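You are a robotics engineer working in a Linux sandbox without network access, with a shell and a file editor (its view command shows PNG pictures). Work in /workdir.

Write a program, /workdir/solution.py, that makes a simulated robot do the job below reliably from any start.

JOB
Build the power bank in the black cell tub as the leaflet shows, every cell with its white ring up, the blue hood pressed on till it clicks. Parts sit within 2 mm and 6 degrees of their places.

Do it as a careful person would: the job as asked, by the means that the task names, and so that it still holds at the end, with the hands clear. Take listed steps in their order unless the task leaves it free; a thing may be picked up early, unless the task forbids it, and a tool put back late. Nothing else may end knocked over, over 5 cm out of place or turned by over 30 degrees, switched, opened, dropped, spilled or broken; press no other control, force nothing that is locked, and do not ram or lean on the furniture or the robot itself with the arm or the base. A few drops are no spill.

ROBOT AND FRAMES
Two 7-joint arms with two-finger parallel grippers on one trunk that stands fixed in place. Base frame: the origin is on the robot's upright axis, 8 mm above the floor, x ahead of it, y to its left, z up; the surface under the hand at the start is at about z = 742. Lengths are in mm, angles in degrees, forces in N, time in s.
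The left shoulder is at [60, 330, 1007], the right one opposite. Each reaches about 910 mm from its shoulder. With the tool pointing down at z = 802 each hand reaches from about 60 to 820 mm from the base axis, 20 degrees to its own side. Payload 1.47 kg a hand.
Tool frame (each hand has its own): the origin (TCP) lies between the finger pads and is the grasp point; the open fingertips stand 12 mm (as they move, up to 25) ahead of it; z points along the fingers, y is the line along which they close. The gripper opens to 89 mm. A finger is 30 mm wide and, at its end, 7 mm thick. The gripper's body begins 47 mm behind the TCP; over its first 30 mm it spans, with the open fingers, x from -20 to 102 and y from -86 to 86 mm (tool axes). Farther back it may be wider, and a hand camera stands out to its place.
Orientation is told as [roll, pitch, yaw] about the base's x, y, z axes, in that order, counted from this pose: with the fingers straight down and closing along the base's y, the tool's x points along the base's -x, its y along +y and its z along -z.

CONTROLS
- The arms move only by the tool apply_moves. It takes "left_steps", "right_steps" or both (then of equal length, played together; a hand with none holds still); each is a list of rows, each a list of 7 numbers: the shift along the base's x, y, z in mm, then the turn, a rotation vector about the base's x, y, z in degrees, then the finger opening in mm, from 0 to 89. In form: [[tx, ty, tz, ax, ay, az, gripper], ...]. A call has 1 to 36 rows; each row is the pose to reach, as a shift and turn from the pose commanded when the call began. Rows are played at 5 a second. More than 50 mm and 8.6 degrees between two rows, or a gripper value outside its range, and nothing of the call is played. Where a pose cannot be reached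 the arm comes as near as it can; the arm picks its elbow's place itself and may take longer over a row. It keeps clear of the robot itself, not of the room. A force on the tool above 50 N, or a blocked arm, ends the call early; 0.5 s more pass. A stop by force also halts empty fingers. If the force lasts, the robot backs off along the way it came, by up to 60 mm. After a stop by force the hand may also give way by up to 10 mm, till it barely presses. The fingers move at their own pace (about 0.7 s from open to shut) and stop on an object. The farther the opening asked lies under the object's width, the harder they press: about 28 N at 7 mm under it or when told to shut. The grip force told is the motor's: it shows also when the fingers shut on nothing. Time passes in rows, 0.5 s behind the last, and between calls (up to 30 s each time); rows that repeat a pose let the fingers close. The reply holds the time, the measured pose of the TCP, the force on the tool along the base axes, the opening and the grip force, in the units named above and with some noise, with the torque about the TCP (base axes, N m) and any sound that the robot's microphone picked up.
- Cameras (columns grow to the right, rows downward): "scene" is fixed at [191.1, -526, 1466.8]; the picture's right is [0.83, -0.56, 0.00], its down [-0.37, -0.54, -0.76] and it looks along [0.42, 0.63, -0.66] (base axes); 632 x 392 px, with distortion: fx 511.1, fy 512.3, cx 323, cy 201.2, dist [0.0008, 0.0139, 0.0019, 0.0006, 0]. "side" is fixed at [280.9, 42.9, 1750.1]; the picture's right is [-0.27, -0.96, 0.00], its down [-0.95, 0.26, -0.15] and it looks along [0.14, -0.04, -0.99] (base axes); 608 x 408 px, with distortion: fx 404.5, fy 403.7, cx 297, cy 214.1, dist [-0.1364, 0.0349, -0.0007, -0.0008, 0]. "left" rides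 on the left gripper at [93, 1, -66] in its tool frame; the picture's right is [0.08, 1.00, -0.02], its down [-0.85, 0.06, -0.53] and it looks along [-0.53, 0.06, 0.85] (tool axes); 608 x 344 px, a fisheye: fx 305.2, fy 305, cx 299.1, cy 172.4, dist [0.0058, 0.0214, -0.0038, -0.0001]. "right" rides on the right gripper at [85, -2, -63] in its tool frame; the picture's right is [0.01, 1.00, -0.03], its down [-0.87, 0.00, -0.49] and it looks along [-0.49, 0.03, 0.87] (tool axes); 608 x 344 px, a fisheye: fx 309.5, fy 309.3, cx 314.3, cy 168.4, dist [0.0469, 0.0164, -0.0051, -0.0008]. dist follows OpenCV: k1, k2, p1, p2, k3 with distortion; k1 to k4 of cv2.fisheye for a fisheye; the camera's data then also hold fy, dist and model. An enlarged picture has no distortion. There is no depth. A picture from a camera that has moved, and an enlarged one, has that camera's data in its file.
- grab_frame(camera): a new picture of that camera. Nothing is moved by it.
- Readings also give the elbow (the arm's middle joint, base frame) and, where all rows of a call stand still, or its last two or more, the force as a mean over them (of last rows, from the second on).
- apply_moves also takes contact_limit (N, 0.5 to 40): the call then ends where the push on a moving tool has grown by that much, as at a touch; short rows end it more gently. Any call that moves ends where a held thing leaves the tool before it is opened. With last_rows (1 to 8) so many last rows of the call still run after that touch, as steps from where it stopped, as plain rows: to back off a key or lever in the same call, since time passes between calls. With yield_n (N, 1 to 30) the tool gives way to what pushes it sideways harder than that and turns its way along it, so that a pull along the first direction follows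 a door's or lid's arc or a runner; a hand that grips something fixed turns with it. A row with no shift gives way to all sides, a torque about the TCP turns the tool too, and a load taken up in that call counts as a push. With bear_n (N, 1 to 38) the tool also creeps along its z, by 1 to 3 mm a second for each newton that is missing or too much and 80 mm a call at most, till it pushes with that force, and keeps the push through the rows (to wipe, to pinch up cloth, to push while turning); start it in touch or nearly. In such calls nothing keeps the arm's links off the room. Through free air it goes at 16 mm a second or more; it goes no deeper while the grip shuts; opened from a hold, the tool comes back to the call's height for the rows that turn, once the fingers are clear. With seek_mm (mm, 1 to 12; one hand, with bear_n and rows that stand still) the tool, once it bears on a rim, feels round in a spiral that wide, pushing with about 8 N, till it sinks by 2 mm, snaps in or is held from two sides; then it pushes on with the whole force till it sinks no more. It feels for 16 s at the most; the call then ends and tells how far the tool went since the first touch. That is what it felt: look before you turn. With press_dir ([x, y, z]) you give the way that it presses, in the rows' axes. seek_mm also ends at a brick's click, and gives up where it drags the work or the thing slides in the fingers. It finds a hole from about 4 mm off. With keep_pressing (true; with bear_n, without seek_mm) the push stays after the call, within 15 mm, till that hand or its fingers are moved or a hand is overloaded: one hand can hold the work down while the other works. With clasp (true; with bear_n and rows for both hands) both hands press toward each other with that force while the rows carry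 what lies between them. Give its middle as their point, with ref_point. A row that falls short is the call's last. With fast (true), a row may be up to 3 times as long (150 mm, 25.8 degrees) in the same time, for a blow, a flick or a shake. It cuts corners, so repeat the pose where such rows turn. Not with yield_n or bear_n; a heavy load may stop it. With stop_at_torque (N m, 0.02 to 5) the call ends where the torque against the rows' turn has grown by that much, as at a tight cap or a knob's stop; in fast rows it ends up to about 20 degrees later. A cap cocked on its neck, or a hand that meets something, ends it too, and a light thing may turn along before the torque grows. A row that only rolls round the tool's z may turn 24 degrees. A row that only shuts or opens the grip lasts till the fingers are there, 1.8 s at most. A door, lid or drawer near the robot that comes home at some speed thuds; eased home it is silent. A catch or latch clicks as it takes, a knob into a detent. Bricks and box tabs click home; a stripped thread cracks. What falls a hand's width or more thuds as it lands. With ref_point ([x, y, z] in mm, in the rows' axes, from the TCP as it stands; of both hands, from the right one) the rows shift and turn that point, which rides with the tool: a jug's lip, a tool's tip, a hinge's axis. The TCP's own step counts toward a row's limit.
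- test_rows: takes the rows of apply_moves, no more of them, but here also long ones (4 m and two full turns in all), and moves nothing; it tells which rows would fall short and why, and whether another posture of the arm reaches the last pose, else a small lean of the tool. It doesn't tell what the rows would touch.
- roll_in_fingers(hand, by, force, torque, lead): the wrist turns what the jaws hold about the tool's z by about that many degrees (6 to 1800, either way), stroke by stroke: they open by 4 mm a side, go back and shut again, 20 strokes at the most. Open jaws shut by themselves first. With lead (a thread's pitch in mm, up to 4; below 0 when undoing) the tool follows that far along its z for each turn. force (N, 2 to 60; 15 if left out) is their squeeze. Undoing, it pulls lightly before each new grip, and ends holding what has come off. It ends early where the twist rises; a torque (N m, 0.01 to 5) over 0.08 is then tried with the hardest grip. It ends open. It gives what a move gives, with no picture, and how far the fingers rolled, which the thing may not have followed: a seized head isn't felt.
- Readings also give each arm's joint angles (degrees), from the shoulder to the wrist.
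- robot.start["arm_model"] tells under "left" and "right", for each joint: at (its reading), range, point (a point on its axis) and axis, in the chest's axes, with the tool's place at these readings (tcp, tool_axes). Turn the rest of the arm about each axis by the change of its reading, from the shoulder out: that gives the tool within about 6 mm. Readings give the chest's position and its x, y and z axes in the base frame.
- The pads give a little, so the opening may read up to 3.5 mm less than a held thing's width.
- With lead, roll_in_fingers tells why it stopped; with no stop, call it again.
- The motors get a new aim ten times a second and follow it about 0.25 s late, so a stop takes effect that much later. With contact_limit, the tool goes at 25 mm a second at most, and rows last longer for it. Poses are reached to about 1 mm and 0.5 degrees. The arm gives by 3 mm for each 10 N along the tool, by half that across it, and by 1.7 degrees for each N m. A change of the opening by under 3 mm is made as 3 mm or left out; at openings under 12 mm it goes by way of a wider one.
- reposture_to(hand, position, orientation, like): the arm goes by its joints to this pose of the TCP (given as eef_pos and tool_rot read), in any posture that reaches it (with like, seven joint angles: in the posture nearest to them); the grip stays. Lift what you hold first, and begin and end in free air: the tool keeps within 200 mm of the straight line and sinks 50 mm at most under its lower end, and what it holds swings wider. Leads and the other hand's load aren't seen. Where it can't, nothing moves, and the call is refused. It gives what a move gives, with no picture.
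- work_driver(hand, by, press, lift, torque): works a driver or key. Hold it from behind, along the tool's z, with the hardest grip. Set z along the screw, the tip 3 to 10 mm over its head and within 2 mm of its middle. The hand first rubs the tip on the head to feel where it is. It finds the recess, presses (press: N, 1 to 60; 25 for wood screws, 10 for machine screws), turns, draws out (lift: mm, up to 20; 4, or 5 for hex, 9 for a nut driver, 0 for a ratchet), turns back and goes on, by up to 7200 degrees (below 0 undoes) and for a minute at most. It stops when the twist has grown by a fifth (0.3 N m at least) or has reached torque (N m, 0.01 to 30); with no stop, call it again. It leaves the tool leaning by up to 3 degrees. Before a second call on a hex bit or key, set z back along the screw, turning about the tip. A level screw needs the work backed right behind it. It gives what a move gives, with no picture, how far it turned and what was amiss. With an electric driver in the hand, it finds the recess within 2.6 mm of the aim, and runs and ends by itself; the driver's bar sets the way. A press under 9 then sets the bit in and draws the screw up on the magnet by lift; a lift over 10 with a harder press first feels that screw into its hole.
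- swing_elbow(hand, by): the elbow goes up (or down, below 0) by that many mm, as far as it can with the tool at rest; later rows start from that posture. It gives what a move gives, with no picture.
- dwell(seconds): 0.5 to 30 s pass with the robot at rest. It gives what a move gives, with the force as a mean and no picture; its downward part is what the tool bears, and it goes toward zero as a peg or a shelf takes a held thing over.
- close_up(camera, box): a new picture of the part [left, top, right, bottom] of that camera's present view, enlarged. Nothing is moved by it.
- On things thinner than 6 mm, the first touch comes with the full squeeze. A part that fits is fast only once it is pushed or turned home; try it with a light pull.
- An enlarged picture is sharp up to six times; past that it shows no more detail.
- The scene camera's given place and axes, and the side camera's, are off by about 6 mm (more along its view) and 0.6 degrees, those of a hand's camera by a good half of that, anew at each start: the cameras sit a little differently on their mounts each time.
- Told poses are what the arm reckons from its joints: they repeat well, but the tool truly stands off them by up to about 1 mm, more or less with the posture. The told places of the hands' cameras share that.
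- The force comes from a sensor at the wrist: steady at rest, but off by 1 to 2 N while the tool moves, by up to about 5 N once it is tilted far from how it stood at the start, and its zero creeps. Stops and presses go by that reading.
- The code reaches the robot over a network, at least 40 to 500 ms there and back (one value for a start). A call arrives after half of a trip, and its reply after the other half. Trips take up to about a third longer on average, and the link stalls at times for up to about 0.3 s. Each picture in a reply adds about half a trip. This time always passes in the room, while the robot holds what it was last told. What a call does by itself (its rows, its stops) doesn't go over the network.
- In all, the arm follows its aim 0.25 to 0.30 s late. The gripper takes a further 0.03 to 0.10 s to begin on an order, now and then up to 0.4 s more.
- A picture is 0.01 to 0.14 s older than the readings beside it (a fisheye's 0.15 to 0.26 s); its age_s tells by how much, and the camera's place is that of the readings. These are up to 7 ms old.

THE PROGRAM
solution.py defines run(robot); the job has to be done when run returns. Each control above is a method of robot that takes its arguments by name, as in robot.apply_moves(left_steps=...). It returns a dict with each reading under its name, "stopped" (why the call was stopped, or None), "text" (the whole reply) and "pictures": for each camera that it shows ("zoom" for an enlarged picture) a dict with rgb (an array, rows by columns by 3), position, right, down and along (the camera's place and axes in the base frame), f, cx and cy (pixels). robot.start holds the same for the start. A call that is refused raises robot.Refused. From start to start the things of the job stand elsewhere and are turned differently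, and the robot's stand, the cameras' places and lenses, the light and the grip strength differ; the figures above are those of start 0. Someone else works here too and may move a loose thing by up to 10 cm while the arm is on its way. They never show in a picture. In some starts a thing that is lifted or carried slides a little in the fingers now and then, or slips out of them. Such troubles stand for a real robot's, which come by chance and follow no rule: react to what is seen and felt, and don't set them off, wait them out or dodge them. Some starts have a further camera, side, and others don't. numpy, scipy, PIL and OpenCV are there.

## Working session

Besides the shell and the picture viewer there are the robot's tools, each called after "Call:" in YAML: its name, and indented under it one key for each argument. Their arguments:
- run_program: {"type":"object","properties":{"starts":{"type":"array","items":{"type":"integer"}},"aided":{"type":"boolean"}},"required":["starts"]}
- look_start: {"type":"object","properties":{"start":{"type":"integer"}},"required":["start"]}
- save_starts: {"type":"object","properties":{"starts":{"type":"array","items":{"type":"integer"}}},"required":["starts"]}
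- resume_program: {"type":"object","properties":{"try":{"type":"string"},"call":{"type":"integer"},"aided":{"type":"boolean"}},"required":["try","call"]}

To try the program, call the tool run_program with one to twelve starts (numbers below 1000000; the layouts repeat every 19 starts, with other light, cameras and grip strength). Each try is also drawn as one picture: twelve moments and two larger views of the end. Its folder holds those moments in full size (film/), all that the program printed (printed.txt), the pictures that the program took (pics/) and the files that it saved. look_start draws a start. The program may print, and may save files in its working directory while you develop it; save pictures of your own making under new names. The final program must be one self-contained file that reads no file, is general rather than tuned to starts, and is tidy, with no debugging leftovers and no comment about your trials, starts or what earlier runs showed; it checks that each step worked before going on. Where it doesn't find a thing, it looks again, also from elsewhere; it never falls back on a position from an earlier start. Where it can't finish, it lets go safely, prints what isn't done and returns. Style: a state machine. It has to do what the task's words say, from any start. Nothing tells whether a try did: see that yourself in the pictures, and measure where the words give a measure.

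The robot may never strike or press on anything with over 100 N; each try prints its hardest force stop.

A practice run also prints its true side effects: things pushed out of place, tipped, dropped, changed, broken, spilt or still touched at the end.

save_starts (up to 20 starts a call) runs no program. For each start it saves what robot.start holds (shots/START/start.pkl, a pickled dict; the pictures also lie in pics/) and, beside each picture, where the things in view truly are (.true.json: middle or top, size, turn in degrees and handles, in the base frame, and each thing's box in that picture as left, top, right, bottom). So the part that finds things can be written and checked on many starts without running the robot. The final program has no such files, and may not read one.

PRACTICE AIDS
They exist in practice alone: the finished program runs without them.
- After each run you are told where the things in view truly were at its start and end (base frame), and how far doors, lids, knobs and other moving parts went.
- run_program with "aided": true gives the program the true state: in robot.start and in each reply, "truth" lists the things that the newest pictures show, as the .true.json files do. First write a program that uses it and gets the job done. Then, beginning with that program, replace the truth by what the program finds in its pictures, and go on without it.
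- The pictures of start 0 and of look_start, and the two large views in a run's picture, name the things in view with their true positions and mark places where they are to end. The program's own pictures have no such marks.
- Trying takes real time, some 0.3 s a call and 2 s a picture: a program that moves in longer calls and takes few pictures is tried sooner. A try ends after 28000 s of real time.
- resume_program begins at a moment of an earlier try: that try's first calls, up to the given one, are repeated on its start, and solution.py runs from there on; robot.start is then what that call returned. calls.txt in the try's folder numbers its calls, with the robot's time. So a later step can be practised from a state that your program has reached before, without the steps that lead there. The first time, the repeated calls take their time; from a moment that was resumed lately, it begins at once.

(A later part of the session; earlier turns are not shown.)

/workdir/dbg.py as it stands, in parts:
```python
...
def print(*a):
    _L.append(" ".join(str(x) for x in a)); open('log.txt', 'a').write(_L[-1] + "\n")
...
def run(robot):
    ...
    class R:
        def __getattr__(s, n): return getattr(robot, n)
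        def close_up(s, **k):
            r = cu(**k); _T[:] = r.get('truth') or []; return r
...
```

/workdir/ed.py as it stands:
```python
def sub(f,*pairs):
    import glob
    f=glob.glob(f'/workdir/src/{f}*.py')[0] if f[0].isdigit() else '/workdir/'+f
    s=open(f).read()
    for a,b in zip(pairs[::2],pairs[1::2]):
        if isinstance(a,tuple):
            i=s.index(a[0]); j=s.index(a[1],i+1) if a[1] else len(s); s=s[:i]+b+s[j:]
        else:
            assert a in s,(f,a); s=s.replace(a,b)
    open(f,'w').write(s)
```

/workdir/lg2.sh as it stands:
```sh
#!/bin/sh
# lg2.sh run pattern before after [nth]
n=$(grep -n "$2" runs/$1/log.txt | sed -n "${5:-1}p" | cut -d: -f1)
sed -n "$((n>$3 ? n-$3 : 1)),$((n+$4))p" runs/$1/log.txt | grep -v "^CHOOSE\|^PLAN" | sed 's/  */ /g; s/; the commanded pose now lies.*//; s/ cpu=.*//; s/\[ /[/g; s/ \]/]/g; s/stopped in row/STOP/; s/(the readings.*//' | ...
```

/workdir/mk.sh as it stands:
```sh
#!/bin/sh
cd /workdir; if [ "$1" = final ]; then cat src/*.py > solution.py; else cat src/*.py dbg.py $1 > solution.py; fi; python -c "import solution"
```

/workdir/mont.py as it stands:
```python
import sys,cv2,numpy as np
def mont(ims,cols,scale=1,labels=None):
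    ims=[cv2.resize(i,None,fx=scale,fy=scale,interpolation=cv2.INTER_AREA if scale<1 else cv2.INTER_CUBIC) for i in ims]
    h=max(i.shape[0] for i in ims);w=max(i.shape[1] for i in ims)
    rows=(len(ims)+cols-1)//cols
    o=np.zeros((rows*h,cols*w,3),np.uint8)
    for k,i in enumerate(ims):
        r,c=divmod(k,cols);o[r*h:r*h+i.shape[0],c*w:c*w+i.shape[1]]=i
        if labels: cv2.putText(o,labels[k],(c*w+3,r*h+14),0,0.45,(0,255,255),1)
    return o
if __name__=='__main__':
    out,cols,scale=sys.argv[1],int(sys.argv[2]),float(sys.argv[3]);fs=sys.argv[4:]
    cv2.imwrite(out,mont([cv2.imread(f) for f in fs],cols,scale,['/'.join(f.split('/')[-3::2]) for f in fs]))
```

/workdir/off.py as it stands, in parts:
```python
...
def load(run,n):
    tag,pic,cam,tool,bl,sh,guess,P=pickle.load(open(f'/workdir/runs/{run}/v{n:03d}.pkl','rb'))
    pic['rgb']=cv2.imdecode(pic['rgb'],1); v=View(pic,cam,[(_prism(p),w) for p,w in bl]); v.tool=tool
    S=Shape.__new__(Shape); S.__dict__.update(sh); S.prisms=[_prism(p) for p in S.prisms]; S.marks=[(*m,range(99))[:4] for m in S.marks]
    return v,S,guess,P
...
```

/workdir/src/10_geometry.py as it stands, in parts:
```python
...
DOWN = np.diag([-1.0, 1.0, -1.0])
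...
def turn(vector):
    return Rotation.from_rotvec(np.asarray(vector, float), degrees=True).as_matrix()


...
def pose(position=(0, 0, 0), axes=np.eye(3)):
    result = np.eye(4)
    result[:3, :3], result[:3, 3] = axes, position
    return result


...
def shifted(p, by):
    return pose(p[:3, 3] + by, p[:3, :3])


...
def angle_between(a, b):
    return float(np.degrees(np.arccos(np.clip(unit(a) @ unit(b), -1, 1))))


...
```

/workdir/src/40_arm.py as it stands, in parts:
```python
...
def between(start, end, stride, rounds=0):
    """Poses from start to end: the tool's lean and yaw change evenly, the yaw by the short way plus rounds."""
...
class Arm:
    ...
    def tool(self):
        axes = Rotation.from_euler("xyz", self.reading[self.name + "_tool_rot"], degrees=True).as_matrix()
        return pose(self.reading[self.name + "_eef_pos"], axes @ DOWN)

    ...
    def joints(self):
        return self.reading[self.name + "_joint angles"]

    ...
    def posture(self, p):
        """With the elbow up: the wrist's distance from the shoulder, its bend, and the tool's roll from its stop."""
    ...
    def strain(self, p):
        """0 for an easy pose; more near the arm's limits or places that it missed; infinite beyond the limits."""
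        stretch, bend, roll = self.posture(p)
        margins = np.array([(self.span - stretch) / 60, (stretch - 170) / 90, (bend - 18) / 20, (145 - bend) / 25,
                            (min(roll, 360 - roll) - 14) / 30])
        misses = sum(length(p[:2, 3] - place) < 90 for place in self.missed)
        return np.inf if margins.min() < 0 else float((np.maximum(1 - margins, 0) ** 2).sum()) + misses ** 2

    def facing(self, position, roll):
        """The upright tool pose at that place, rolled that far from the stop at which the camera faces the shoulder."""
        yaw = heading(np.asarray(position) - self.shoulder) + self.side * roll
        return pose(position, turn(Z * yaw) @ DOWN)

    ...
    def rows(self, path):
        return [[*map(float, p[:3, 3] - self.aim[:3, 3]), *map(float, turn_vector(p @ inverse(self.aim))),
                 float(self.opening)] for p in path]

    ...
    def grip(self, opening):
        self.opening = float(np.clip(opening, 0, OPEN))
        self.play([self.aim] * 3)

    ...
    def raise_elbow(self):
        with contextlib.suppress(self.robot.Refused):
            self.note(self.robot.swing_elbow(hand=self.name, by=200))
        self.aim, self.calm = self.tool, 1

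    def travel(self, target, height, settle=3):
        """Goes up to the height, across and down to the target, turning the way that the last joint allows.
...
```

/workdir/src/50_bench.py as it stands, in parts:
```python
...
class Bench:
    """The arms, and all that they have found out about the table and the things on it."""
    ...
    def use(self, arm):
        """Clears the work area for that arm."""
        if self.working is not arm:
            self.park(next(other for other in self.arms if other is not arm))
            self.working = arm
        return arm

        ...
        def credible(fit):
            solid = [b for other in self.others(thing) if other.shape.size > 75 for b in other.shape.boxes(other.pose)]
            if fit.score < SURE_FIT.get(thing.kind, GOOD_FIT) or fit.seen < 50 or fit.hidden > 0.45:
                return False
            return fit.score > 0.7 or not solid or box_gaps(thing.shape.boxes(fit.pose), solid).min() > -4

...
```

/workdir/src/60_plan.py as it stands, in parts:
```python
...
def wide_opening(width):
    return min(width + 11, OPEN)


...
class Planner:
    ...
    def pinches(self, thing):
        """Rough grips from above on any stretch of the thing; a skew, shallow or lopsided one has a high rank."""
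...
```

View /workdir/runs/027_start9/film.png

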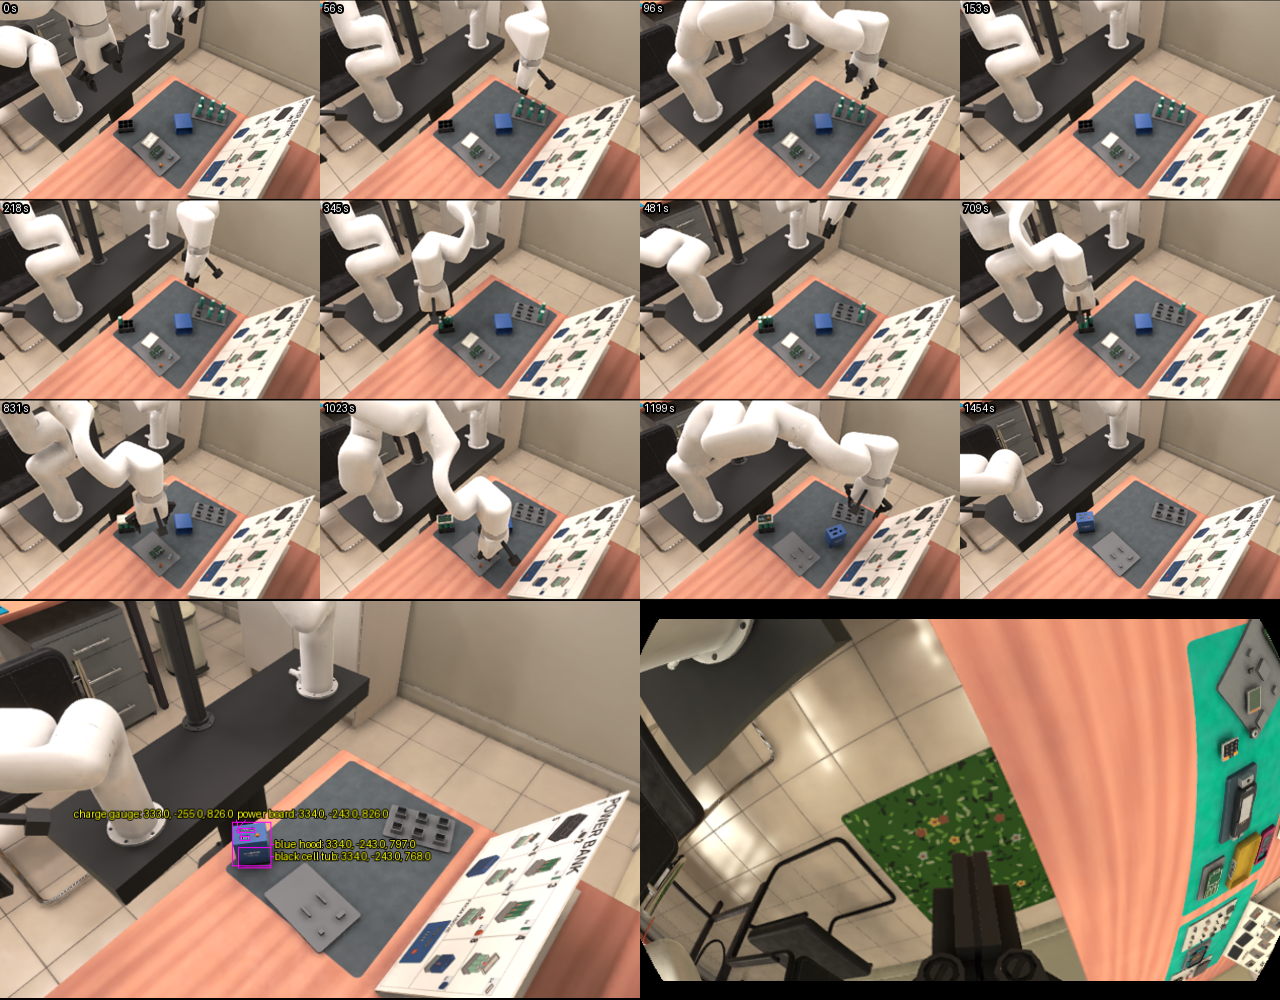

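```bash
cd /workdir && python rs.py 027; grep -h "^drops" runs/027*/log.txt | sed 's/np.float64//g; s/np.int64//g; s/\([0-9]\.[0-9][0-9]\)[0-9]*/\1/g'; python -c "
import json;j=json.load(open('shots/9/pics/000_scene.true.json'));j=j if isinstance(j,list) else j['things']
for t in j:
  if 'tub' in t['name'] or 'gauge' in t['name'] or 'board' in t['name']: print(t)"
```

```text
start9 ce-0.1 ce-0.9 ce-0.9 ce-0.6 <cell slipped out> <cell slipped out> DROP <cell slipped out> t90 down ce-1.4 ce-1.7 ~1.3 fr-0.3 DROP <board slipped ou> SLID ~0.3 bo-0.7 ~0.5 ga+0.1 ~0.5 bu-0.5 t90 down <hood isn't where> DROP <hood slipped out> + ho+0.8 snap | The power bank is built.
drops {6: (0, 0, 24.40), 7: (0, 0, 66.15), 10: (0, 0, 11.84)}
drops {6: (0.5, (30), 0), 8: (0.5, (45), 0), 4: (0.61, 0, 0)}
drops {4: (0, 0, 60.97), 9: (0.77, 0, 0), 10: (0.79, 0, 0)}
drops {9: (0.91, 0, 0), 6: (0.71, 0, 0), 7: (0, 0, 18.57)}
drops {8: (0.5, (45), 0), 9: (0.29, 0, 0), 7: (0, 0, 5.97)}
drops {4: (0.5, (45), 0), 7: (0, 0, 29.61), 10: (0, 0, 42.46)}
{'name': 'black cell tub', 'centre': [333.0, -244.0, 768.0], 'size': [65.0, 46.0, 28.0], 'yaw': -135.0, 'tilt': 0, 'foot_top_z': [754.0, 783.0], 'box': [233, 234, 266, 263]}
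{'name': 'power board', 'centre': [504.0, -261.0, 774.0], 'size': [53.0, 34.0, 11.0], 'yaw': -100.0, 'tilt': 0, 'foot_top_z': [768.0, 779.0], 'box': [293, 285, 326, 314]}
{'name': 'charge gauge', 'centre': [556.0, -247.0, 772.0], 'size': [21.0, 10.0, 7.0], 'yaw': -100.0, 'tilt': 0, 'foot_top_z': [768.0, 775.0], 'box': [330, 303, 343, 314]}
{'name': 'grey board rest', 'centre': [499.0, -260.0, 761.0], 'size': [108.0, 159.0, 14.0], 'yaw': -100.0, 'tilt': 0, 'foot_top_z': [754.0, 768.0], 'box': [261, 259, 356, 348]}Traceback (most recent call last):
  File "/workdir/rs.py", line 17, in <module>
    elif l[0].isupper():
         ~^^^
IndexError: string index out of range
```

```bash
cd /workdir && sed -i 's/elif l\[0\].isupper()/elif l[:1].isupper()/' rs.py && python rs.py 027 | tail -5; python - <<'E'
import cv2,numpy as np
ims=[]
for f in ['runs/027_start9/film.png','runs/027_start16/film.png','runs/027_start17/film.png','runs/027_start14/film.png','runs/027_start15/film.png','start0/pics/000_right.png']:
    im=cv2.imread(f); im=im[600:,:640] if 'film' in f else im
    m=(im[...,0]>200)&(im[...,2]>200)&(im[...,1]<80); ys,xs=np.nonzero(m)
    if len(xs)==0: continue
    cx,cy=int(np.median(xs)),int(np.median(ys)); p=cv2.copyMakeBorder(im,200,200,200,200,0)
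    ims.append(cv2.resize(p[cy+130:cy+270,cx+100:cx+310],None,fx=2,fy=2,interpolation=cv2.INTER_CUBIC))
from mont import mont
cv2.imwrite('/tmp/m.png',mont(ims,3,1))
E
```

```text
start14 ce+0.1 + ce-0.6 ce-0.8 ce-0.0 ++ ce-1.2 ce-0.1 DROP <frame slipped ou> ~0.0 fr-0.6 DROP <board slipped ou> CRASH | 
start15 ce-0.2 ce-1.1 ce-0.3 ce-0.2 DROP <cell slipped out> t90 + ce+0.6 PINCH <cell slipped out> t90 down t90 down ce+0.2 DROP <frame slipped ou> <it found no way > <it found no way > <it found no way > <it found no way > <it found no way > <it found no way > <it found no way > <it found no way > <it found no way > <it found no way > <it found no way > <it found no way > <it found no way > | Not done: frame, board, gauge, button, hood - it found no way there; nothing moved
start16 ++ ce-0.7 +++ ce-0.8 ce+0.3 ce-1.1 DROP <cell slipped out> t90 down ce-1.1 ce+0.5 ~0.8 fr+1.0 ~0.4 bo-0.1 ~0.4 ga+0.5 DROP <button slipped o> ~0.5 bu-0.2(1.8) t90 <hood lies anothe> down DROP <hood slipped out> t90 <hood lies anothe> down t90 <arm fell short> <arm fell short> <arm fell short> down + ho-0.1 snap | The power bank is built.
start17 CRASH | 
start18 ce+0.2 ce+0.6 ce-0.7 ce+0.1 ce-0.7 ce+0.3 ~0.9 fr+0.3 DROP <board slipped ou> t18 ~0.4 bo-0.6 DROP <gauge slipped ou> t90 PINCH down t90 down <it found no way > down <it found no way > down <it found no way > down <it found no way > down <it found no way > down ~0.4 ga+0.0 <it found no way > <it found no way > <it found no way > <it found no way > down DROP <button slipped o> t116 down <arm fell short> down <it found no way > down t90 down ~0.3 bu-0.4(1.3) t90 down t90 <hood lies anothe> down +++ ho+0.4 snap | The power bank is built.
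```

View /tmp/m.png

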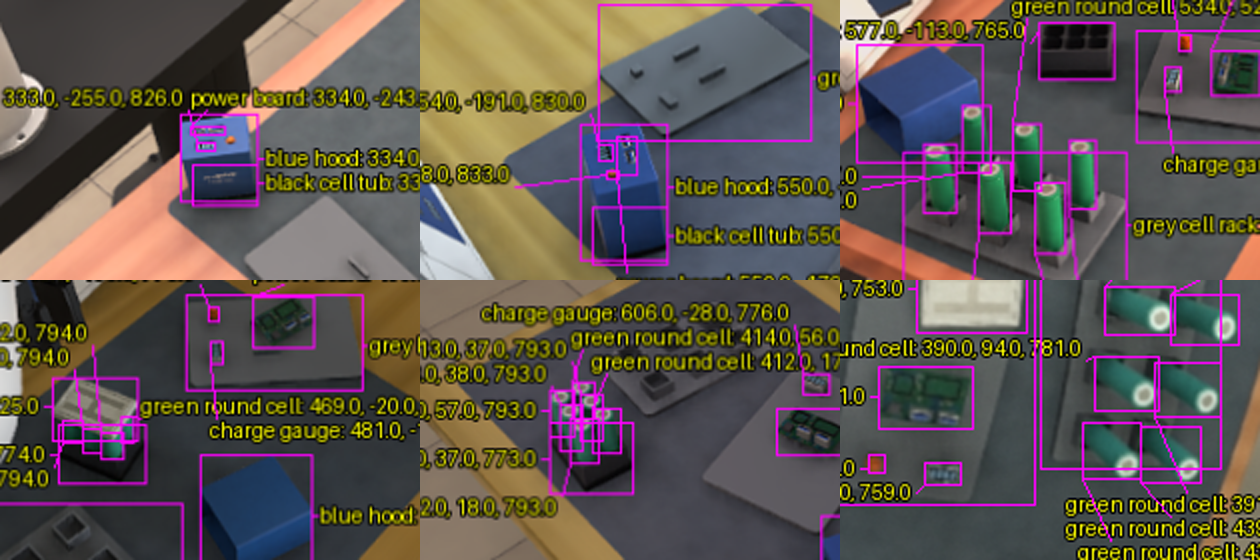

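```bash
cd /workdir && python - <<'E'
from ed import sub
sub('50',"fits += [fit] * credible(fit)","fits += [fit] if credible(fit) else []")
sub('60',("        for grip in sorted(self.pinches","        axes = nearest_face"),'''        for grip in sorted(self.pinches(thing), key=lambda grip: grip.rank):
            effort = self.effort(grip, thing.pose, wide_opening(grip.width), obstacles) if len(ways) < 30 else np.inf
            if np.isfinite(effort):
                ways.append((effort + 0.15 * grip.rank + doubt * self.random.random(), grip))
''')
E
W=170 ./lg2.sh 027_start15 'found no way' 16 6; echo; W=200 ./lg2.sh 027_start18 'found no way' 22 10; echo;  W=200 ./lg2.sh 027_start16 'fell short' 12 10
```

```text
 mv [-0.2 0.41 -0.11] [-0.09 -0.03 -0.19] F [0.5 -0.3 -0.2] w 74.2 
 mv [0.1 0.21 -0.11] [-0.09 -0.03 -0.19] F [0.2 -0.1 -0.1] w 74.2 4 
 mv [0.09 0.19 0.2] [-0.09 -0.03 -0.17] F [0.3 -0.1 -0.1] w 63.4 
 mv [0.2 0.11 -0.01] [-0.09 -0.03 -0.19] F [0.4 0.2 -0.4] w 63.4 
ALIGN frame left t=712
DROPPED frame [705. 90. 894.] 30
Setback: the frame slipped out of the fingers
RECOVER frame left t=723
AUDIT frame left t=726
 done [0, 1, 2, 3, 4, 5] lost ['frame']
SEARCH frame left t=730
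 v106 rec frame[745. 32.] 0.87 293
 v107 gone 0.00 0
 done [0, 1, 2, 3, 4, 5] lost []
EXAMINE frame left t=736
Setback: it found no way there; nothing moved
RECOVER frame left t=744
EXAMINE frame left t=748
Setback: it found no way there; nothing moved
RECOVER frame left t=750

 v114 exa 1.00 310
 v115 exa 1.00 310
 hyp 1.00 309 [495. -15. 748.] [-0.88 0.48 -0.]
 hyp 1.00 309 [495. -15. 748.] [-0.88 0.48 -0.]
 hyp 1.00 309 [495. -15. 748.] [-0.88 0.48 -0.]
 hyp 1.00 310 [495. -15. 748.] [-0.88 0.48 -0.02]
 EXAMINED [495.04 -14.83 747.62] axis [-0.88 0.48 -0.] true-est [-0. -0.2 -0.6] tilt 90
 right w20 final False [485. -9. 769.] lean [-0. -0.] yaw -29 strain 0.0 [563. -33. 767.] lean [-55. -32.] yaw 120 strain 0.1
APPROACH gauge right t=692
 v116 loc 0.90 347 [-0.18 0.23 0.72] [-0.02 -0.04 -0.05]
 v117 loc 1.00 415 [-0.11 0.24 0.11] [-0. -0.01 0.03]
 joint 0.95 [498.01 -16.18 748.17] axis [-0.88 0.48 -0.] yaw 61.32
GRASP gauge right t=708
 mv [0.18 -0.29 0.04] [-0.13 0.18 0.18] F [-0.2 -0.2 0.1] w 31.5 
 mv [0.38 -0.19 -0.46] [-0.13 0.18 0.18] F [-0.2 -0.1 0.8] w 31.5 4 
 mv [0.34 -0.17 -0.31] [-0.11 0.17 0.16] F [-0.2 -0.2 0.7] w 20.4 
 mv [-0.02 0.11 0.04] [-0.13 0.18 0.28] F [0. -0.2 0.2] w 20.4 
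SET_DOWN gauge right t=716
 mv [-0.32 0. 0.59] [0.01 -0.02 0.15] F [0.2 -0.4 0.4] w 20.4 
 mv [-0.02 -0.1 -0.21] [0.01 -0.02 0.15] F [-0.1 -0.2 0.5] w 20.4 
 mv [-0.02 -0.4 -0.21] [-0.11 0.17 -0.35] F [-0.6 -0.8 -0.1] w 20.4 
Setback: it found no way there; nothing moved
RECOVER gauge right t=722
 right w20 final False [485. -9. 769.] lean [-0. -0.] yaw -29 strain 4.0 [368. -48. 767.] lean [-55. -32.] yaw 120 strain 0.5
SET_DOWN gauge right t=723
 mv [-0.14 -0.1 0.13] [-0.04 0.06 -0.12] F [-0.1 0. 0.3] w 20.4 
Setback: it found no way there; nothing moved
RECOVER gauge right t=727
 right w20 final False [485. -9. 769.] lean [-0. -0.] yaw -29 strain 4.0 [368. -48. 767.] lean [-55. -32.] yaw 120 strain 1.5
SET_DOWN gauge right t=729

 hyp 0.75 444 [376. -150. 780.] [-0.87 -0.5 -0.]
 hyp 0.75 444 [376. -150. 780.] [-0.87 -0.5 -0.]
 v173 exa 0.77 444
 v174 exa 0.77 444
 hyp 0.77 444 [376. -150. 780.] [-0.87 -0.5 -0.]
 hyp 0.77 444 [376. -150. 780.] [-0.87 -0.5 -0.]
 hyp 0.75 444 [376. -150. 780.] [-0.87 -0.5 -0.]
 hyp 0.75 444 [376. -150. 780.] [-0.87 -0.5 -0.]
 EXAMINED [375.81 -149.72 779.98] axis [-0.87 -0.5 0.] true-est [0.2 -0.3 1.] tilt 90
 left w66 final False [352. -164. 792.] lean [22. -39.] yaw -150 strain 0.0 [363. -150. 821.] lean [-0. -45.] yaw -0 strain 0.0
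APPROACH hood left t=906
Setback: the arm fell short
RECOVER hood left t=919
 left w66 final False [352. -164. 792.] lean [22. -39.] yaw -150 strain 1.0 [385. -144. 821.] lean [-23. 39.] yaw -150 strain 0.0
APPROACH hood left t=922
Setback: the arm fell short
RECOVER hood left t=928
 left w66 final False [350. -165. 788.] lean [30. -52.] yaw -150 strain 1.0 [443. -139. 824.] lean [15. -26.] yaw 30 strain 0.0
APPROACH hood left t=932
Setback: the arm fell short
```

```bash
cd /workdir && head -c 600 runs/027_start18/calls.txt; echo; grep -n "reposture" runs/027_start18/calls.txt | cut -c1-260 | head -12; n=$(grep -n "reposture" runs/027_start18/calls.txt | head -1 | cut -d: -f1); sed -n "$((n-3)),$((n))p" runs/027_start18/calls.txt | cut -c1-400; ls runs/027_start18 | grep -v "^v"; grep -n "fell short" -B3 -A1 runs/027_start16/log.txt | grep "APPROACH\|RECOVER"; grep -n "no way\|fell short" -B3 -A1 runs/027_start18/log.txt | grep "APPROACH\|RECOVER\|EXAM"
```

```text
1 0.1 s test_rows
2 4.4 s apply_moves
3 5.3 s apply_moves
4 6.6 s swing_elbow
5 6.7 s test_rows
6 9.2 s apply_moves
7 9.3 s grab_frame
8 9.7 s close_up
9 10.0 s test_rows
10 12.7 s apply_moves
11 12.8 s close_up
12 13.2 s test_rows
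13 15.4 s apply_moves
14 15.6 s close_up
15 15.9 s test_rows
16 18.1 s apply_moves
17 18.2 s close_up
18 18.6 s test_rows
19 22.1 s apply_moves
20 22.2 s close_up
21 22.5 s test_rows
22 25.4 s apply_moves
23 25.6 s close_up
24 25.9 s test_rows
25 29.6 s apply_moves
26 29.8 s close_up
27 30.1 s test_rows
28 34.4 s apply_moves
29 34.6 s close_up
30 34.9 s test_rows
31
274:274 375.1 s reposture_to
478:478 703.6 s reposture_to
514:514 754.3 s reposture_to
610:610 898.8 s reposture_to
709:709 1077.1 s reposture_to
800:800 1242.8 s reposture_to
271 369.0 s test_rows
272 369.2 s test_rows
273 370.8 s apply_moves
274 375.1 s reposture_to
calls.txt
film
film.png
log.txt
pics
printed.txt
solution.py
706-APPROACH hood left t=906 cpu=110 [ 62.  26. -14.]
708-RECOVER hood left t=919 cpu=110 [ 96.  40. -20.]
711-APPROACH hood left t=922 cpu=114 [ 96.  36. -20.]
713-RECOVER hood left t=928 cpu=114 [ 96.  40. -20.]
716-APPROACH hood left t=932 cpu=118 [ 96.  36. -20.]
718-RECOVER hood left t=937 cpu=118 [ 98.  39. -21.]
457-RECOVER gauge right t=722 cpu=61 [15. 15. 24.]
463-RECOVER gauge right t=727 cpu=64 [15. 15. 24.]
469-RECOVER gauge right t=732 cpu=66 [15. 14. 25.]
475-RECOVER gauge right t=738 cpu=69 [15. 14. 25.]
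481-RECOVER gauge right t=743 cpu=72 [15. 13. 25.]
567-APPROACH button left t=834 cpu=83 [-45. -33. -10.]
569-RECOVER button left t=857 cpu=83 [-45. -33. -10.]
572-APPROACH button left t=860 cpu=83 [-45. -34. -10.]
574-RECOVER button left t=861 cpu=83 [-45. -33. -10.]
577-APPROACH button left t=864 cpu=84 [-46. -33.  -8.]
579-RECOVER button left t=866 cpu=84 [-46. -33.  -8.]
582-APPROACH button left t=869 cpu=85 [-46. -34.  -8.]
584-RECOVER button left t=871 cpu=85 [-46. -34.  -8.]
694-RECOVER button right t=1030 cpu=103 [-27.  60.  53.]
702-RECOVER button right t=1042 cpu=109 [-26.  55.  53.]
```

```bash
cd /workdir && python -c "
import pickle
s=pickle.load(open('shots/0/start.pkl','rb'))
for h in ('left','right'):
  m=s['arm_model'][h]
  for k,v in m.items(): print(h,k,v)
"; cat t_reach.py | head -50; awk '$2>715 && $2<728' runs/027_start18/calls.txt
```

```text
left at [75.06, -35.01, -61.22, 115.91, -30.38, 83.72, -157.45]
left range [[-175.0, 175.0], [-116.0, 118.0], [-175.0, 175.0], [-3.0, 181.0], [-175.0, 175.0], [-95.0, 178.0], [-175.0, 175.0]]
left point [[60.0, 330.0, 0.0], [60.0, 330.0, 0.0], [16.7, 492.4, 240.0], [66.5, 484.3, 254.5], [402.6, 386.9, 283.5], [402.6, 386.9, 283.5], [472.8, 357.7, 186.5]]
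left axis [[0.0, 0.0, -1.0], [0.9662, 0.2577, 0.0], [0.1478, -0.5543, -0.8191], [0.2802, 0.8177, -0.5028], [-0.9178, 0.3817, 0.1095], [0.384, 0.9233, -0.0001], [0.0, 0.0001, 1.0]]
left slides [False, False, False, False, False, False, False]
left tcp [472.8, 357.7, 36.7]
left tool_axes [[-1.0, 0.0005, 0.0], [0.0005, 1.0, -0.0001], [0.0, -0.0001, -1.0]]
right at [53.33, -19.34, -15.41, 115.5, -5.07, 83.21, -140.61]
right range [[-175.0, 175.0], [-116.0, 118.0], [-175.0, 175.0], [-3.0, 181.0], [-175.0, 175.0], [-95.0, 178.0], [-175.0, 175.0]]
right point [[60.0, -330.0, 0.0], [60.0, -330.0, 0.0], [2.1, -407.8, 276.5], [41.8, -377.8, 293.2], [316.1, -161.7, 329.4], [316.1, -161.7, 329.4], [374.9, -113.5, 232.4]]
right axis [[0.0, 0.0, 1.0], [-0.8021, 0.5972, 0.0], [-0.1978, -0.2656, 0.9436], [-0.6235, 0.7768, 0.088], [0.7678, 0.6297, -0.1181], [-0.6341, 0.7732, 0.0002], [0.0, 0.0002, -1.0]]
right slides [False, False, False, False, False, False, False]
right tcp [374.9, -113.5, 82.6]
right tool_axes [[-1.0, 0.0006, 0.0], [0.0006, 1.0, 0.0002], [0.0, 0.0002, -1.0]]

def run(robot):
    b = Bench(robot); _B.append(b); b.now=''
    def show(a, tag):
        print(a.name, tag, np.round(a.reading[a.name+'_joint angles']), np.round(a.reading[a.name+'_elbow']), a.tool[:3,3].round(), 't=%.0f' % a.reading['time_s'])
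    for a in b.arms:
        b.use(a); show(a, 'start')
        for k in range(2):
            for x, y, r in ((400, 80, 60), (540, 0, 200), (350, 100, 100), (600, 150, 240), (330, -80, 180), (540, 0, 200)):
                try: a.travel(a.facing([x, y * a.side, 900], r), 900, settle=0)
                except Blocked as e: print(e)
                show(a, 'went')
            b.park(a); show(a, 'parked')
            a.note(robot.swing_elbow(hand=a.name, by=200)); show(a, 'swung'); a.aim = a.tool
        print(a.reading['text'][-300:])
486 715.7 s apply_moves
487 717.0 s apply_moves
488 718.1 s swing_elbow
489 719.0 s apply_moves
490 720.2 s swing_elbow
491 720.4 s test_rows
492 720.5 s test_rows
493 721.6 s apply_moves
494 723.2 s apply_moves
495 726.0 s test_rows
496 726.1 s test_rows
497 727.0 s apply_moves
```

```bash
cd /workdir && cat > t_reach.py <<'E'

def run(robot):
    b = Bench(robot); _B.append(b); b.now=''; rng = np.random.default_rng(int(robot.start['left_eef_pos'][0])); out = []
    for a in b.arms:
        b.use(a); a.travel(a.facing([430, 100 * a.side, 950], 150), 950); a.raise_elbow()
        n = 0
        while n < 330:
            lean = rng.choice([0, 20, 30, 45, 45, 60, 64, 64]) * rng.choice([-1, 1, 1])
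            T = pose([rng.uniform(250, 780), rng.uniform(-330, 330), b.table + rng.choice([25, 70, 150])], turn(Z * rng.uniform(0, 360)) @ DOWN @ turn(Y * lean))
            if T[2, 0] < -0.6: continue
            st, be, ro = a.posture(T)
            if st > 660 or min(ro, 360 - ro) < 8: continue
            n += 1; height = b.table + 150
            up, over = (shifted(p, Z * max(0, height - p[2, 3])) for p in (a.aim, T)); sink = between(over, T, 30)
            roll = 180 - a.side * a.joints[6]
            def roll_miss(path):
                rolls = np.unwrap([roll] + [a.posture(p)[2] for p in path[::-2][::-1]], period=360); return abs(rolls[-1] - 180)
            ways = sorted((between(up, over, 40, r) for r in (0, 1, -1)), key=roll_miss); texts = []
            for way in ways[:2]:
                path = way + sink
                texts.append(robot.test_rows(**{a.name + '_steps': a.rows(path[::-max(3, len(path) // 30)][::-1])})['text'])
                if 'fall short' not in texts[-1]: break
            out.append((a.name, T, a.posture(T), a.strain(T), texts, a.shoulder))
    pickle.dump(out, open('reach.pkl', 'wb'))
E
./mk.sh t_reach.py
```

```text
(no output)
```

Call:
run_program:
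  starts: [0,1]
  aided: true

```text
start 0: the program ran to its end; ended at 126 s after 707 calls; force stops 0; side effects: none; picture: runs/028_start0/film.png
truly, at the start (base frame, mm): black cell tub middle [608.0, 87.0, 757.0], turned 49.0 degrees; green round cell middle [342.0, 144.0, 781.0], turned -13.0 degrees; green round cell middle [341.0, 95.0, 781.0], turned -177.0 degrees; green round cell middle [391.0, 143.0, 781.0], turned 111.0 degrees; green round cell middle [390.0, 94.0, 781.0], turned 145.0 degrees; green round cell middle [439.0, 142.0, 781.0], turned -88.0 degrees; green round cell middle [439.0, 93.0, 781.0], turned 118.0 degrees; white contact frame middle [344.0, -8.0, 753.0], turned 93.0 degrees; power board middle [416.0, -35.0, 761.0], turned -97.0 degrees; charge gauge middle [471.0, -18.0, 759.0], turned -97.0 degrees; orange push button middle [465.0, -67.0, 762.0], turned 152.0 degrees; blue hood middle [572.0, -183.0, 767.0], turned 43.0 degrees; grey board rest middle [410.0, -34.0, 749.0], turned -97.0 degrees; grey cell rack middle [390.0, 119.0, 752.0], turned -91.0 degrees
truly, at the end (base frame, mm): black cell tub middle [608.0, 87.0, 757.0], turned 49.0 degrees; green round cell middle [342.0, 144.0, 781.0], turned -13.0 degrees; green round cell middle [341.0, 95.0, 781.0], turned -177.0 degrees; green round cell middle [391.0, 143.0, 781.0], turned 111.0 degrees; green round cell middle [390.0, 94.0, 781.0], turned 145.0 degrees; green round cell middle [439.0, 142.0, 781.0], turned -88.0 degrees; green round cell middle [439.0, 93.0, 781.0], turned 118.0 degrees; white contact frame middle [344.0, -8.0, 753.0], turned 93.0 degrees; power board middle [416.0, -35.0, 761.0], turned -97.0 degrees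; charge gauge middle [471.0, -18.0, 759.0], turned -97.0 degrees; orange push button middle [465.0, -67.0, 762.0], turned 152.0 degrees; blue hood middle [572.0, -183.0, 767.0], turned 43.0 degrees; grey board rest middle [410.0, -34.0, 749.0], turned -97.0 degrees; grey cell rack middle [390.0, 119.0, 752.0], turned -91.0 degrees; leaflet middle [800.0, -49.0, 885.0], turned -97.0 degrees

start 1: the program ran to its end; ended at 140 s after 726 calls; force stops 0; side effects: none; picture: runs/028_start1/film.png
truly, at the start (base frame, mm): black cell tub middle [416.0, -33.0, 758.0], turned 63.0 degrees; green round cell middle [380.0, 147.0, 781.0], turned 29.0 degrees; green round cell middle [383.0, 100.0, 781.0], turned 118.0 degrees; green round cell middle [427.0, 150.0, 781.0], turned -97.0 degrees; green round cell middle [430.0, 103.0, 781.0], turned 174.0 degrees; green round cell middle [474.0, 153.0, 781.0], turned 91.0 degrees; green round cell middle [477.0, 106.0, 781.0], turned -61.0 degrees; white contact frame middle [462.0, -110.0, 753.0], turned 70.0 degrees; power board middle [510.0, -149.0, 762.0], turned -115.0 degrees; charge gauge middle [565.0, -147.0, 760.0], turned -115.0 degrees; orange push button middle [542.0, -195.0, 762.0], turned -115.0 degrees; blue hood middle [662.0, 3.0, 767.0], turned -149.0 degrees; grey cell rack middle [428.0, 126.0, 753.0], turned -86.0 degrees; grey board rest middle [505.0, -147.0, 749.0], turned -115.0 degrees
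truly, at the end (base frame, mm): black cell tub middle [416.0, -33.0, 758.0], turned 63.0 degrees; green round cell middle [380.0, 147.0, 781.0], turned 29.0 degrees; green round cell middle [383.0, 100.0, 781.0], turned 118.0 degrees; green round cell middle [427.0, 150.0, 781.0], turned -97.0 degrees; green round cell middle [430.0, 103.0, 781.0], turned 174.0 degrees; green round cell middle [474.0, 153.0, 781.0], turned 91.0 degrees; green round cell middle [477.0, 106.0, 781.0], turned -61.0 degrees; white contact frame middle [462.0, -110.0, 753.0], turned 70.0 degrees; power board middle [510.0, -149.0, 762.0], turned -115.0 degrees; charge gauge middle [565.0, -147.0, 760.0], turned -115.0 degrees; orange push button middle [542.0, -195.0, 762.0], turned -115.0 degrees; blue hood middle [662.0, 3.0, 767.0], turned -149.0 degrees; grey board rest middle [505.0, -147.0, 749.0], turned -115.0 degrees; grey cell rack middle [428.0, 126.0, 753.0], turned -86.0 degrees; leaflet middle [851.0, -69.0, 882.0], turned -81.0 degrees
```

```bash
cd /workdir && cat > b.py <<'E'
from off import *
import re,collections
D=sum((pickle.load(open(f'runs/028_start{n}/reach.pkl','rb')) for n in (0,1)),[])
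print(collections.Counter((bool(np.isfinite(s)),len(t),'fall short' not in t[-1]) for _,_,_,s,t,_ in D))
for nm,T,p,s,t,sh in D:
    if np.isfinite(s) and len(t)>1: print(nm[0],T[:3,3].round(),'lean %.0f'%angle_between(T[:3,2],-Z),np.round(p),'%.1f'%s,'fall short' not in t[-1],re.sub(r'\s+',' ',t[0])[:190])
E
python b.py | head -40
```

```text
Counter({(True, 1, True): 1003, (False, 1, True): 234, (False, 2, False): 56, (True, 2, False): 18, (True, 2, True): 7, (False, 2, True): 2})
l [693. 197. 812.] lean 0 [573.  57.  28.] 0.3 False left hand would fall short: row 9, 10, 11 (row 9: joint 7 at its end (1 is at the shoulder); short by 2.0 mm and 18.0 degrees; another posture of the arm reaches the last pose)
l [ 315. -270.  767.] lean 64 [508.  53.  36.] 0.1 False left hand would fall short: row 6, 7 (row 6: the arm would meet the other arm; short by 58.0 mm and 5.0 degrees; no clear posture reaches the last pose from here; it does with the tool turne
l [673. 229. 812.] lean 0 [547.  53.  22.] 0.5 True left hand would fall short: row 9, 10 (row 9: joint 7 at its end (1 is at the shoulder); short by 1.0 mm and 10.0 degrees; another posture of the arm reaches the last pose)
l [597. 123. 812.] lean 20 [587.  79.  16.] 1.0 True left hand would fall short: row 9, 10 (row 9: joint 7 at its end (1 is at the shoulder); short by 0.0 mm and 8.0 degrees; another posture of the arm reaches the last pose)
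l [ 333. -216.  812.] lean 64 [537.  73.  44.] 0.0 False left hand would fall short: row 7, 8 (row 7: the arm would meet the other arm; short by 43.0 mm and 13.0 degrees; no clear posture reaches the last pose from here; it does with the tool turn
r [ 687. -256.  892.] lean 20 [513.  44. 296.] 0.0 False right hand would fall short: row 10 (row 10: joint 7 at its end (1 is at the shoulder); short by 1.0 mm and 13.0 degrees; another posture of the arm reaches the last pose)
r [ 642. -212.  892.] lean 0 [534.  60. 322.] 0.0 False right hand would fall short: row 9 (row 9: joint 7 at its end (1 is at the shoulder); short by 0.0 mm and 5.0 degrees; another posture of the arm reaches the last pose)
r [ 401. -309.  767.] lean 30 [261.  28. 222.] 0.3 False right hand would fall short: row 11, 12 (row 11: joint 2, 7 at its end (1 is at the shoulder); short by 4.0 mm and 23.0 degrees; another posture of the arm reaches the last pose)
r [313. 235. 812.] lean 60 [614.  92. 310.] 0.7 False right hand would fall short: row 7, 8 (row 7: the arm would meet the other arm; short by 41.0 mm and 13.0 degrees; no clear posture reaches the last pose from here; it does with the tool tur
r [313. 227. 812.] lean 45 [508.  53. 303.] 0.0 False right hand would fall short: row 6 (row 6: the arm would meet the other arm; short by 40.0 mm and 0.0 degrees; no clear posture reaches the last pose from here; it does with the tool turned 
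r [268. 128. 892.] lean 60 [513.  89. 318.] 0.0 False right hand would fall short: row 7, 8 (row 7: the arm would meet the other arm; short by 6.0 mm and 2.0 degrees; no clear posture reaches the last pose from here; it does with the tool turne
l [527. 267. 767.] lean 45 [555.  88.  22.] 0.5 True left hand would fall short: row 11, 12 (row 11: joint 7 at its end (1 is at the shoulder); short by 2.0 mm and 3.0 degrees; another posture of the arm reaches the last pose)
l [ 315. -157.  812.] lean 64 [513.  78.  38.] 0.0 False left hand would fall short: row 7, 8 (row 7: the arm would meet the other arm; short by 34.0 mm and 12.0 degrees; no clear posture reaches the last pose from here; it does with the tool turn
l [ 326. -166.  892.] lean 64 [569.  95.  47.] 0.0 False left hand would fall short: row 8 (row 8: the arm would meet the other arm; short by 28.0 mm and 11.0 degrees; no clear posture reaches the last pose from here; it does with the tool turned 
l [ 300. -217.  892.] lean 64 [549.  83.  50.] 0.0 False left hand would fall short: row 6, 7 (row 6: the arm would meet the other arm; short by 23.0 mm and 7.0 degrees; no clear posture reaches the last pose from here; it does with the tool turne
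l [546. 322. 767.] lean 30 [386.  29. 122.] 0.2 False left hand would fall short: row 11, 12 (row 11: joint 7 at its end (1 is at the shoulder); short by 2.0 mm and 20.0 degrees; another posture of the arm reaches the last pose)
l [ 284. -136.  767.] lean 60 [507.  76.  34.] 0.1 False left hand would fall short: row 7, 8, 9 (row 7: the arm would meet the other arm; short by 19.0 mm and 7.0 degrees; another posture of the arm reaches the last pose)
l [ 256. -252.  812.] lean 64 [468.  54.  37.] 0.1 False left hand would fall short: row 5, 6 (row 5: the arm would meet the other arm; short by 21.0 mm and 4.0 degrees; another posture of the arm reaches the last pose)
l [587. 251. 812.] lean 0 [459.  43.  25.] 0.4 True left hand would fall short: row 9 (row 9: joint 7 at its end (1 is at the shoulder); short by 0.0 mm and 4.0 degrees; another posture of the arm reaches the last pose)
l [548. 297. 892.] lean 30 [557.  92.  14.] 1.0 True left hand would fall short: row 10 (row 10: joint 7 at its end (1 is at the shoulder); short by 0.0 mm and 3.0 degrees; another posture of the arm reaches the last pose)
r [ 633. -227.  812.] lean 0 [508.  48. 331.] 0.3 True right hand would fall short: row 9, 10 (row 9: joint 7 at its end (1 is at the shoulder); short by 1.0 mm and 11.0 degrees; another posture of the arm reaches the last pose)
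r [309. 177. 812.] lean 64 [578.  92. 318.] 0.1 False right hand would fall short: row 8, 9 (row 8: the arm would meet the other arm; short by 39.0 mm and 15.0 degrees; no clear posture reaches the last pose from here; it does with the tool tur
r [255. 199. 892.] lean 64 [527.  84. 313.] 0.0 False right hand would fall short: row 6, 7 (row 6: the arm would meet the other arm; short by 31.0 mm and 9.0 degrees; no clear posture reaches the last pose from here; it does with the tool turn
r [ 568. -307.  892.] lean 0 [452.  53. 319.] 0.0 True right hand would fall short: row 9, 10 (row 9: joint 7 at its end (1 is at the shoulder); short by 1.0 mm and 11.0 degrees; another posture of the arm reaches the last pose)
r [287. 239. 812.] lean 45 [489.  45. 302.] 0.0 False right hand would fall short: row 6 (row 6: the arm would meet the other arm; short by 66.0 mm and 0.0 degrees; no clear posture reaches the last pose from here; it does with the tool turned 
```

```bash
cd /workdir && python - <<'E'
from ed import sub
sub('dbg.py','''        def close_up(s, **k):''','''        def test_rows(s, **k):
            r = robot.test_rows(**k)
            if 'fall short' in r['text']: print('  SHORT', ' '.join(r['text'].split())[:230], *[np.round(a.joints) for a in _B[0].bench.arms])
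            return r
        def close_up(s, **k):''')
E
cat > t_q.py <<'E'

def run(robot):
    b = Bench(robot); _B.append(b); b.now=''; a=b.arms[1]
    builtins.print([x.joints for x in b.arms], [x.tool[:3,3] for x in b.arms])
    T=pose([563,-33,787],turn([-55,-32,0])@turn(Z*120)@DOWN)
    up, over = (shifted(p, Z * max(0, 880 - p[2, 3])) for p in (a.aim, T))
    for r in (0,1,-1):
        path=between(up,over,22,r)+between(over,T,30)
        builtins.print(r,len(path),robot.test_rows(right_steps=a.rows(path[::-max(3, len(path) // 30)][::-1]))['text'][:330])
E
./mk.sh t_q.py
```

```text
(no output)
```

Call:
resume_program:
  try: "027_start18"
  call: 490
  aided: true

```text
start 18: the program ran to its end; ended at 721 s after 5 calls; force stops 0; side effects: pb gauge is still touched; picture: runs/029_start18/film.png
truly, at the start (base frame, mm): black cell tub middle [651.0, 132.0, 756.0], turned -61.0 degrees; green round cell middle [375.0, 93.0, 778.0], turned -105.0 degrees; green round cell middle [406.0, 60.0, 778.0], turned -55.0 degrees; green round cell middle [408.0, 123.0, 778.0], turned -106.0 degrees; green round cell middle [438.0, 91.0, 778.0], turned -62.0 degrees; green round cell middle [436.0, 130.0, 778.0], turned -134.0 degrees; green round cell middle [470.0, 121.0, 778.0], turned 179.0 degrees; white contact frame middle [401.0, -197.0, 753.0], turned -99.0 degrees; power board middle [455.0, -183.0, 761.0], turned 80.0 degrees; charge gauge middle [511.0, -140.0, 759.0], turned -81.0 degrees; orange push button middle [518.0, -187.0, 762.0], turned -105.0 degrees; blue hood middle [666.0, 13.0, 765.0], turned -115.0 degrees; grey board rest middle [455.0, -172.0, 749.0], turned -81.0 degrees; grey cell rack middle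 [423.0, 107.0, 751.0], turned -47.0 degrees
truly, at the end (base frame, mm): black cell tub middle [652.0, 131.0, 756.0], turned -61.0 degrees; green round cell middle [651.0, 152.0, 775.0], turned -56.0 degrees; green round cell middle [660.0, 136.0, 775.0], turned 38.0 degrees; green round cell middle [669.0, 120.0, 775.0], turned -108.0 degrees; green round cell middle [635.0, 143.0, 775.0], turned -29.0 degrees; green round cell middle [644.0, 127.0, 775.0], turned -102.0 degrees; green round cell middle [653.0, 110.0, 775.0], turned -162.0 degrees; white contact frame middle [652.0, 131.0, 805.0], turned -61.0 degrees; power board middle [653.0, 131.0, 813.0], turned 119.0 degrees; charge gauge middle [495.0, -15.0, 856.0], turned 61.0 degrees; orange push button middle [518.0, -187.0, 762.0], turned -105.0 degrees; blue hood middle [666.0, 13.0, 765.0], turned -115.0 degrees; grey cell rack middle [423.0, 107.0, 751.0], turned -47.0 degrees; grey board rest middle [455.0, -172.0, 749.0], turned -81.0 degrees; leaflet middle [835.0, -11.0, 870.0], turned -86.0 degrees
[[-49.2, -33.1, -6.4, 142.5, -3.6, 70.3, -116.8], [15.6, 18.8, 23.4, 110.0, -9.3, 52.9, -108.0]] [array([230. , 589.7, 992.6]), array([485. ,  -9.5, 877.1])]
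0 33 right hand would fall short: row 7, 8, 9, 10, 11 (row 7: joint 7 at its end (1 is at the shoulder); short by 2.0 mm and 3.0 degrees; another posture of the arm reaches the last pose)
1 81 right hand would fall short: row 6, 7, 8, 9, 10, 24, 25, 26, 27 (row 6: joint 7 at its end (1 is at the shoulder); short by 2.0 mm and 13.0 degrees; another posture of the arm reaches the last pose)
-1 41 right hand would fall short: row 11, 12, 13, 14 (row 11: joint 7 at its end (1 is at the shoulder); short by 3.0 mm and 92.0 degrees; another posture of the arm reaches the last pose)
```

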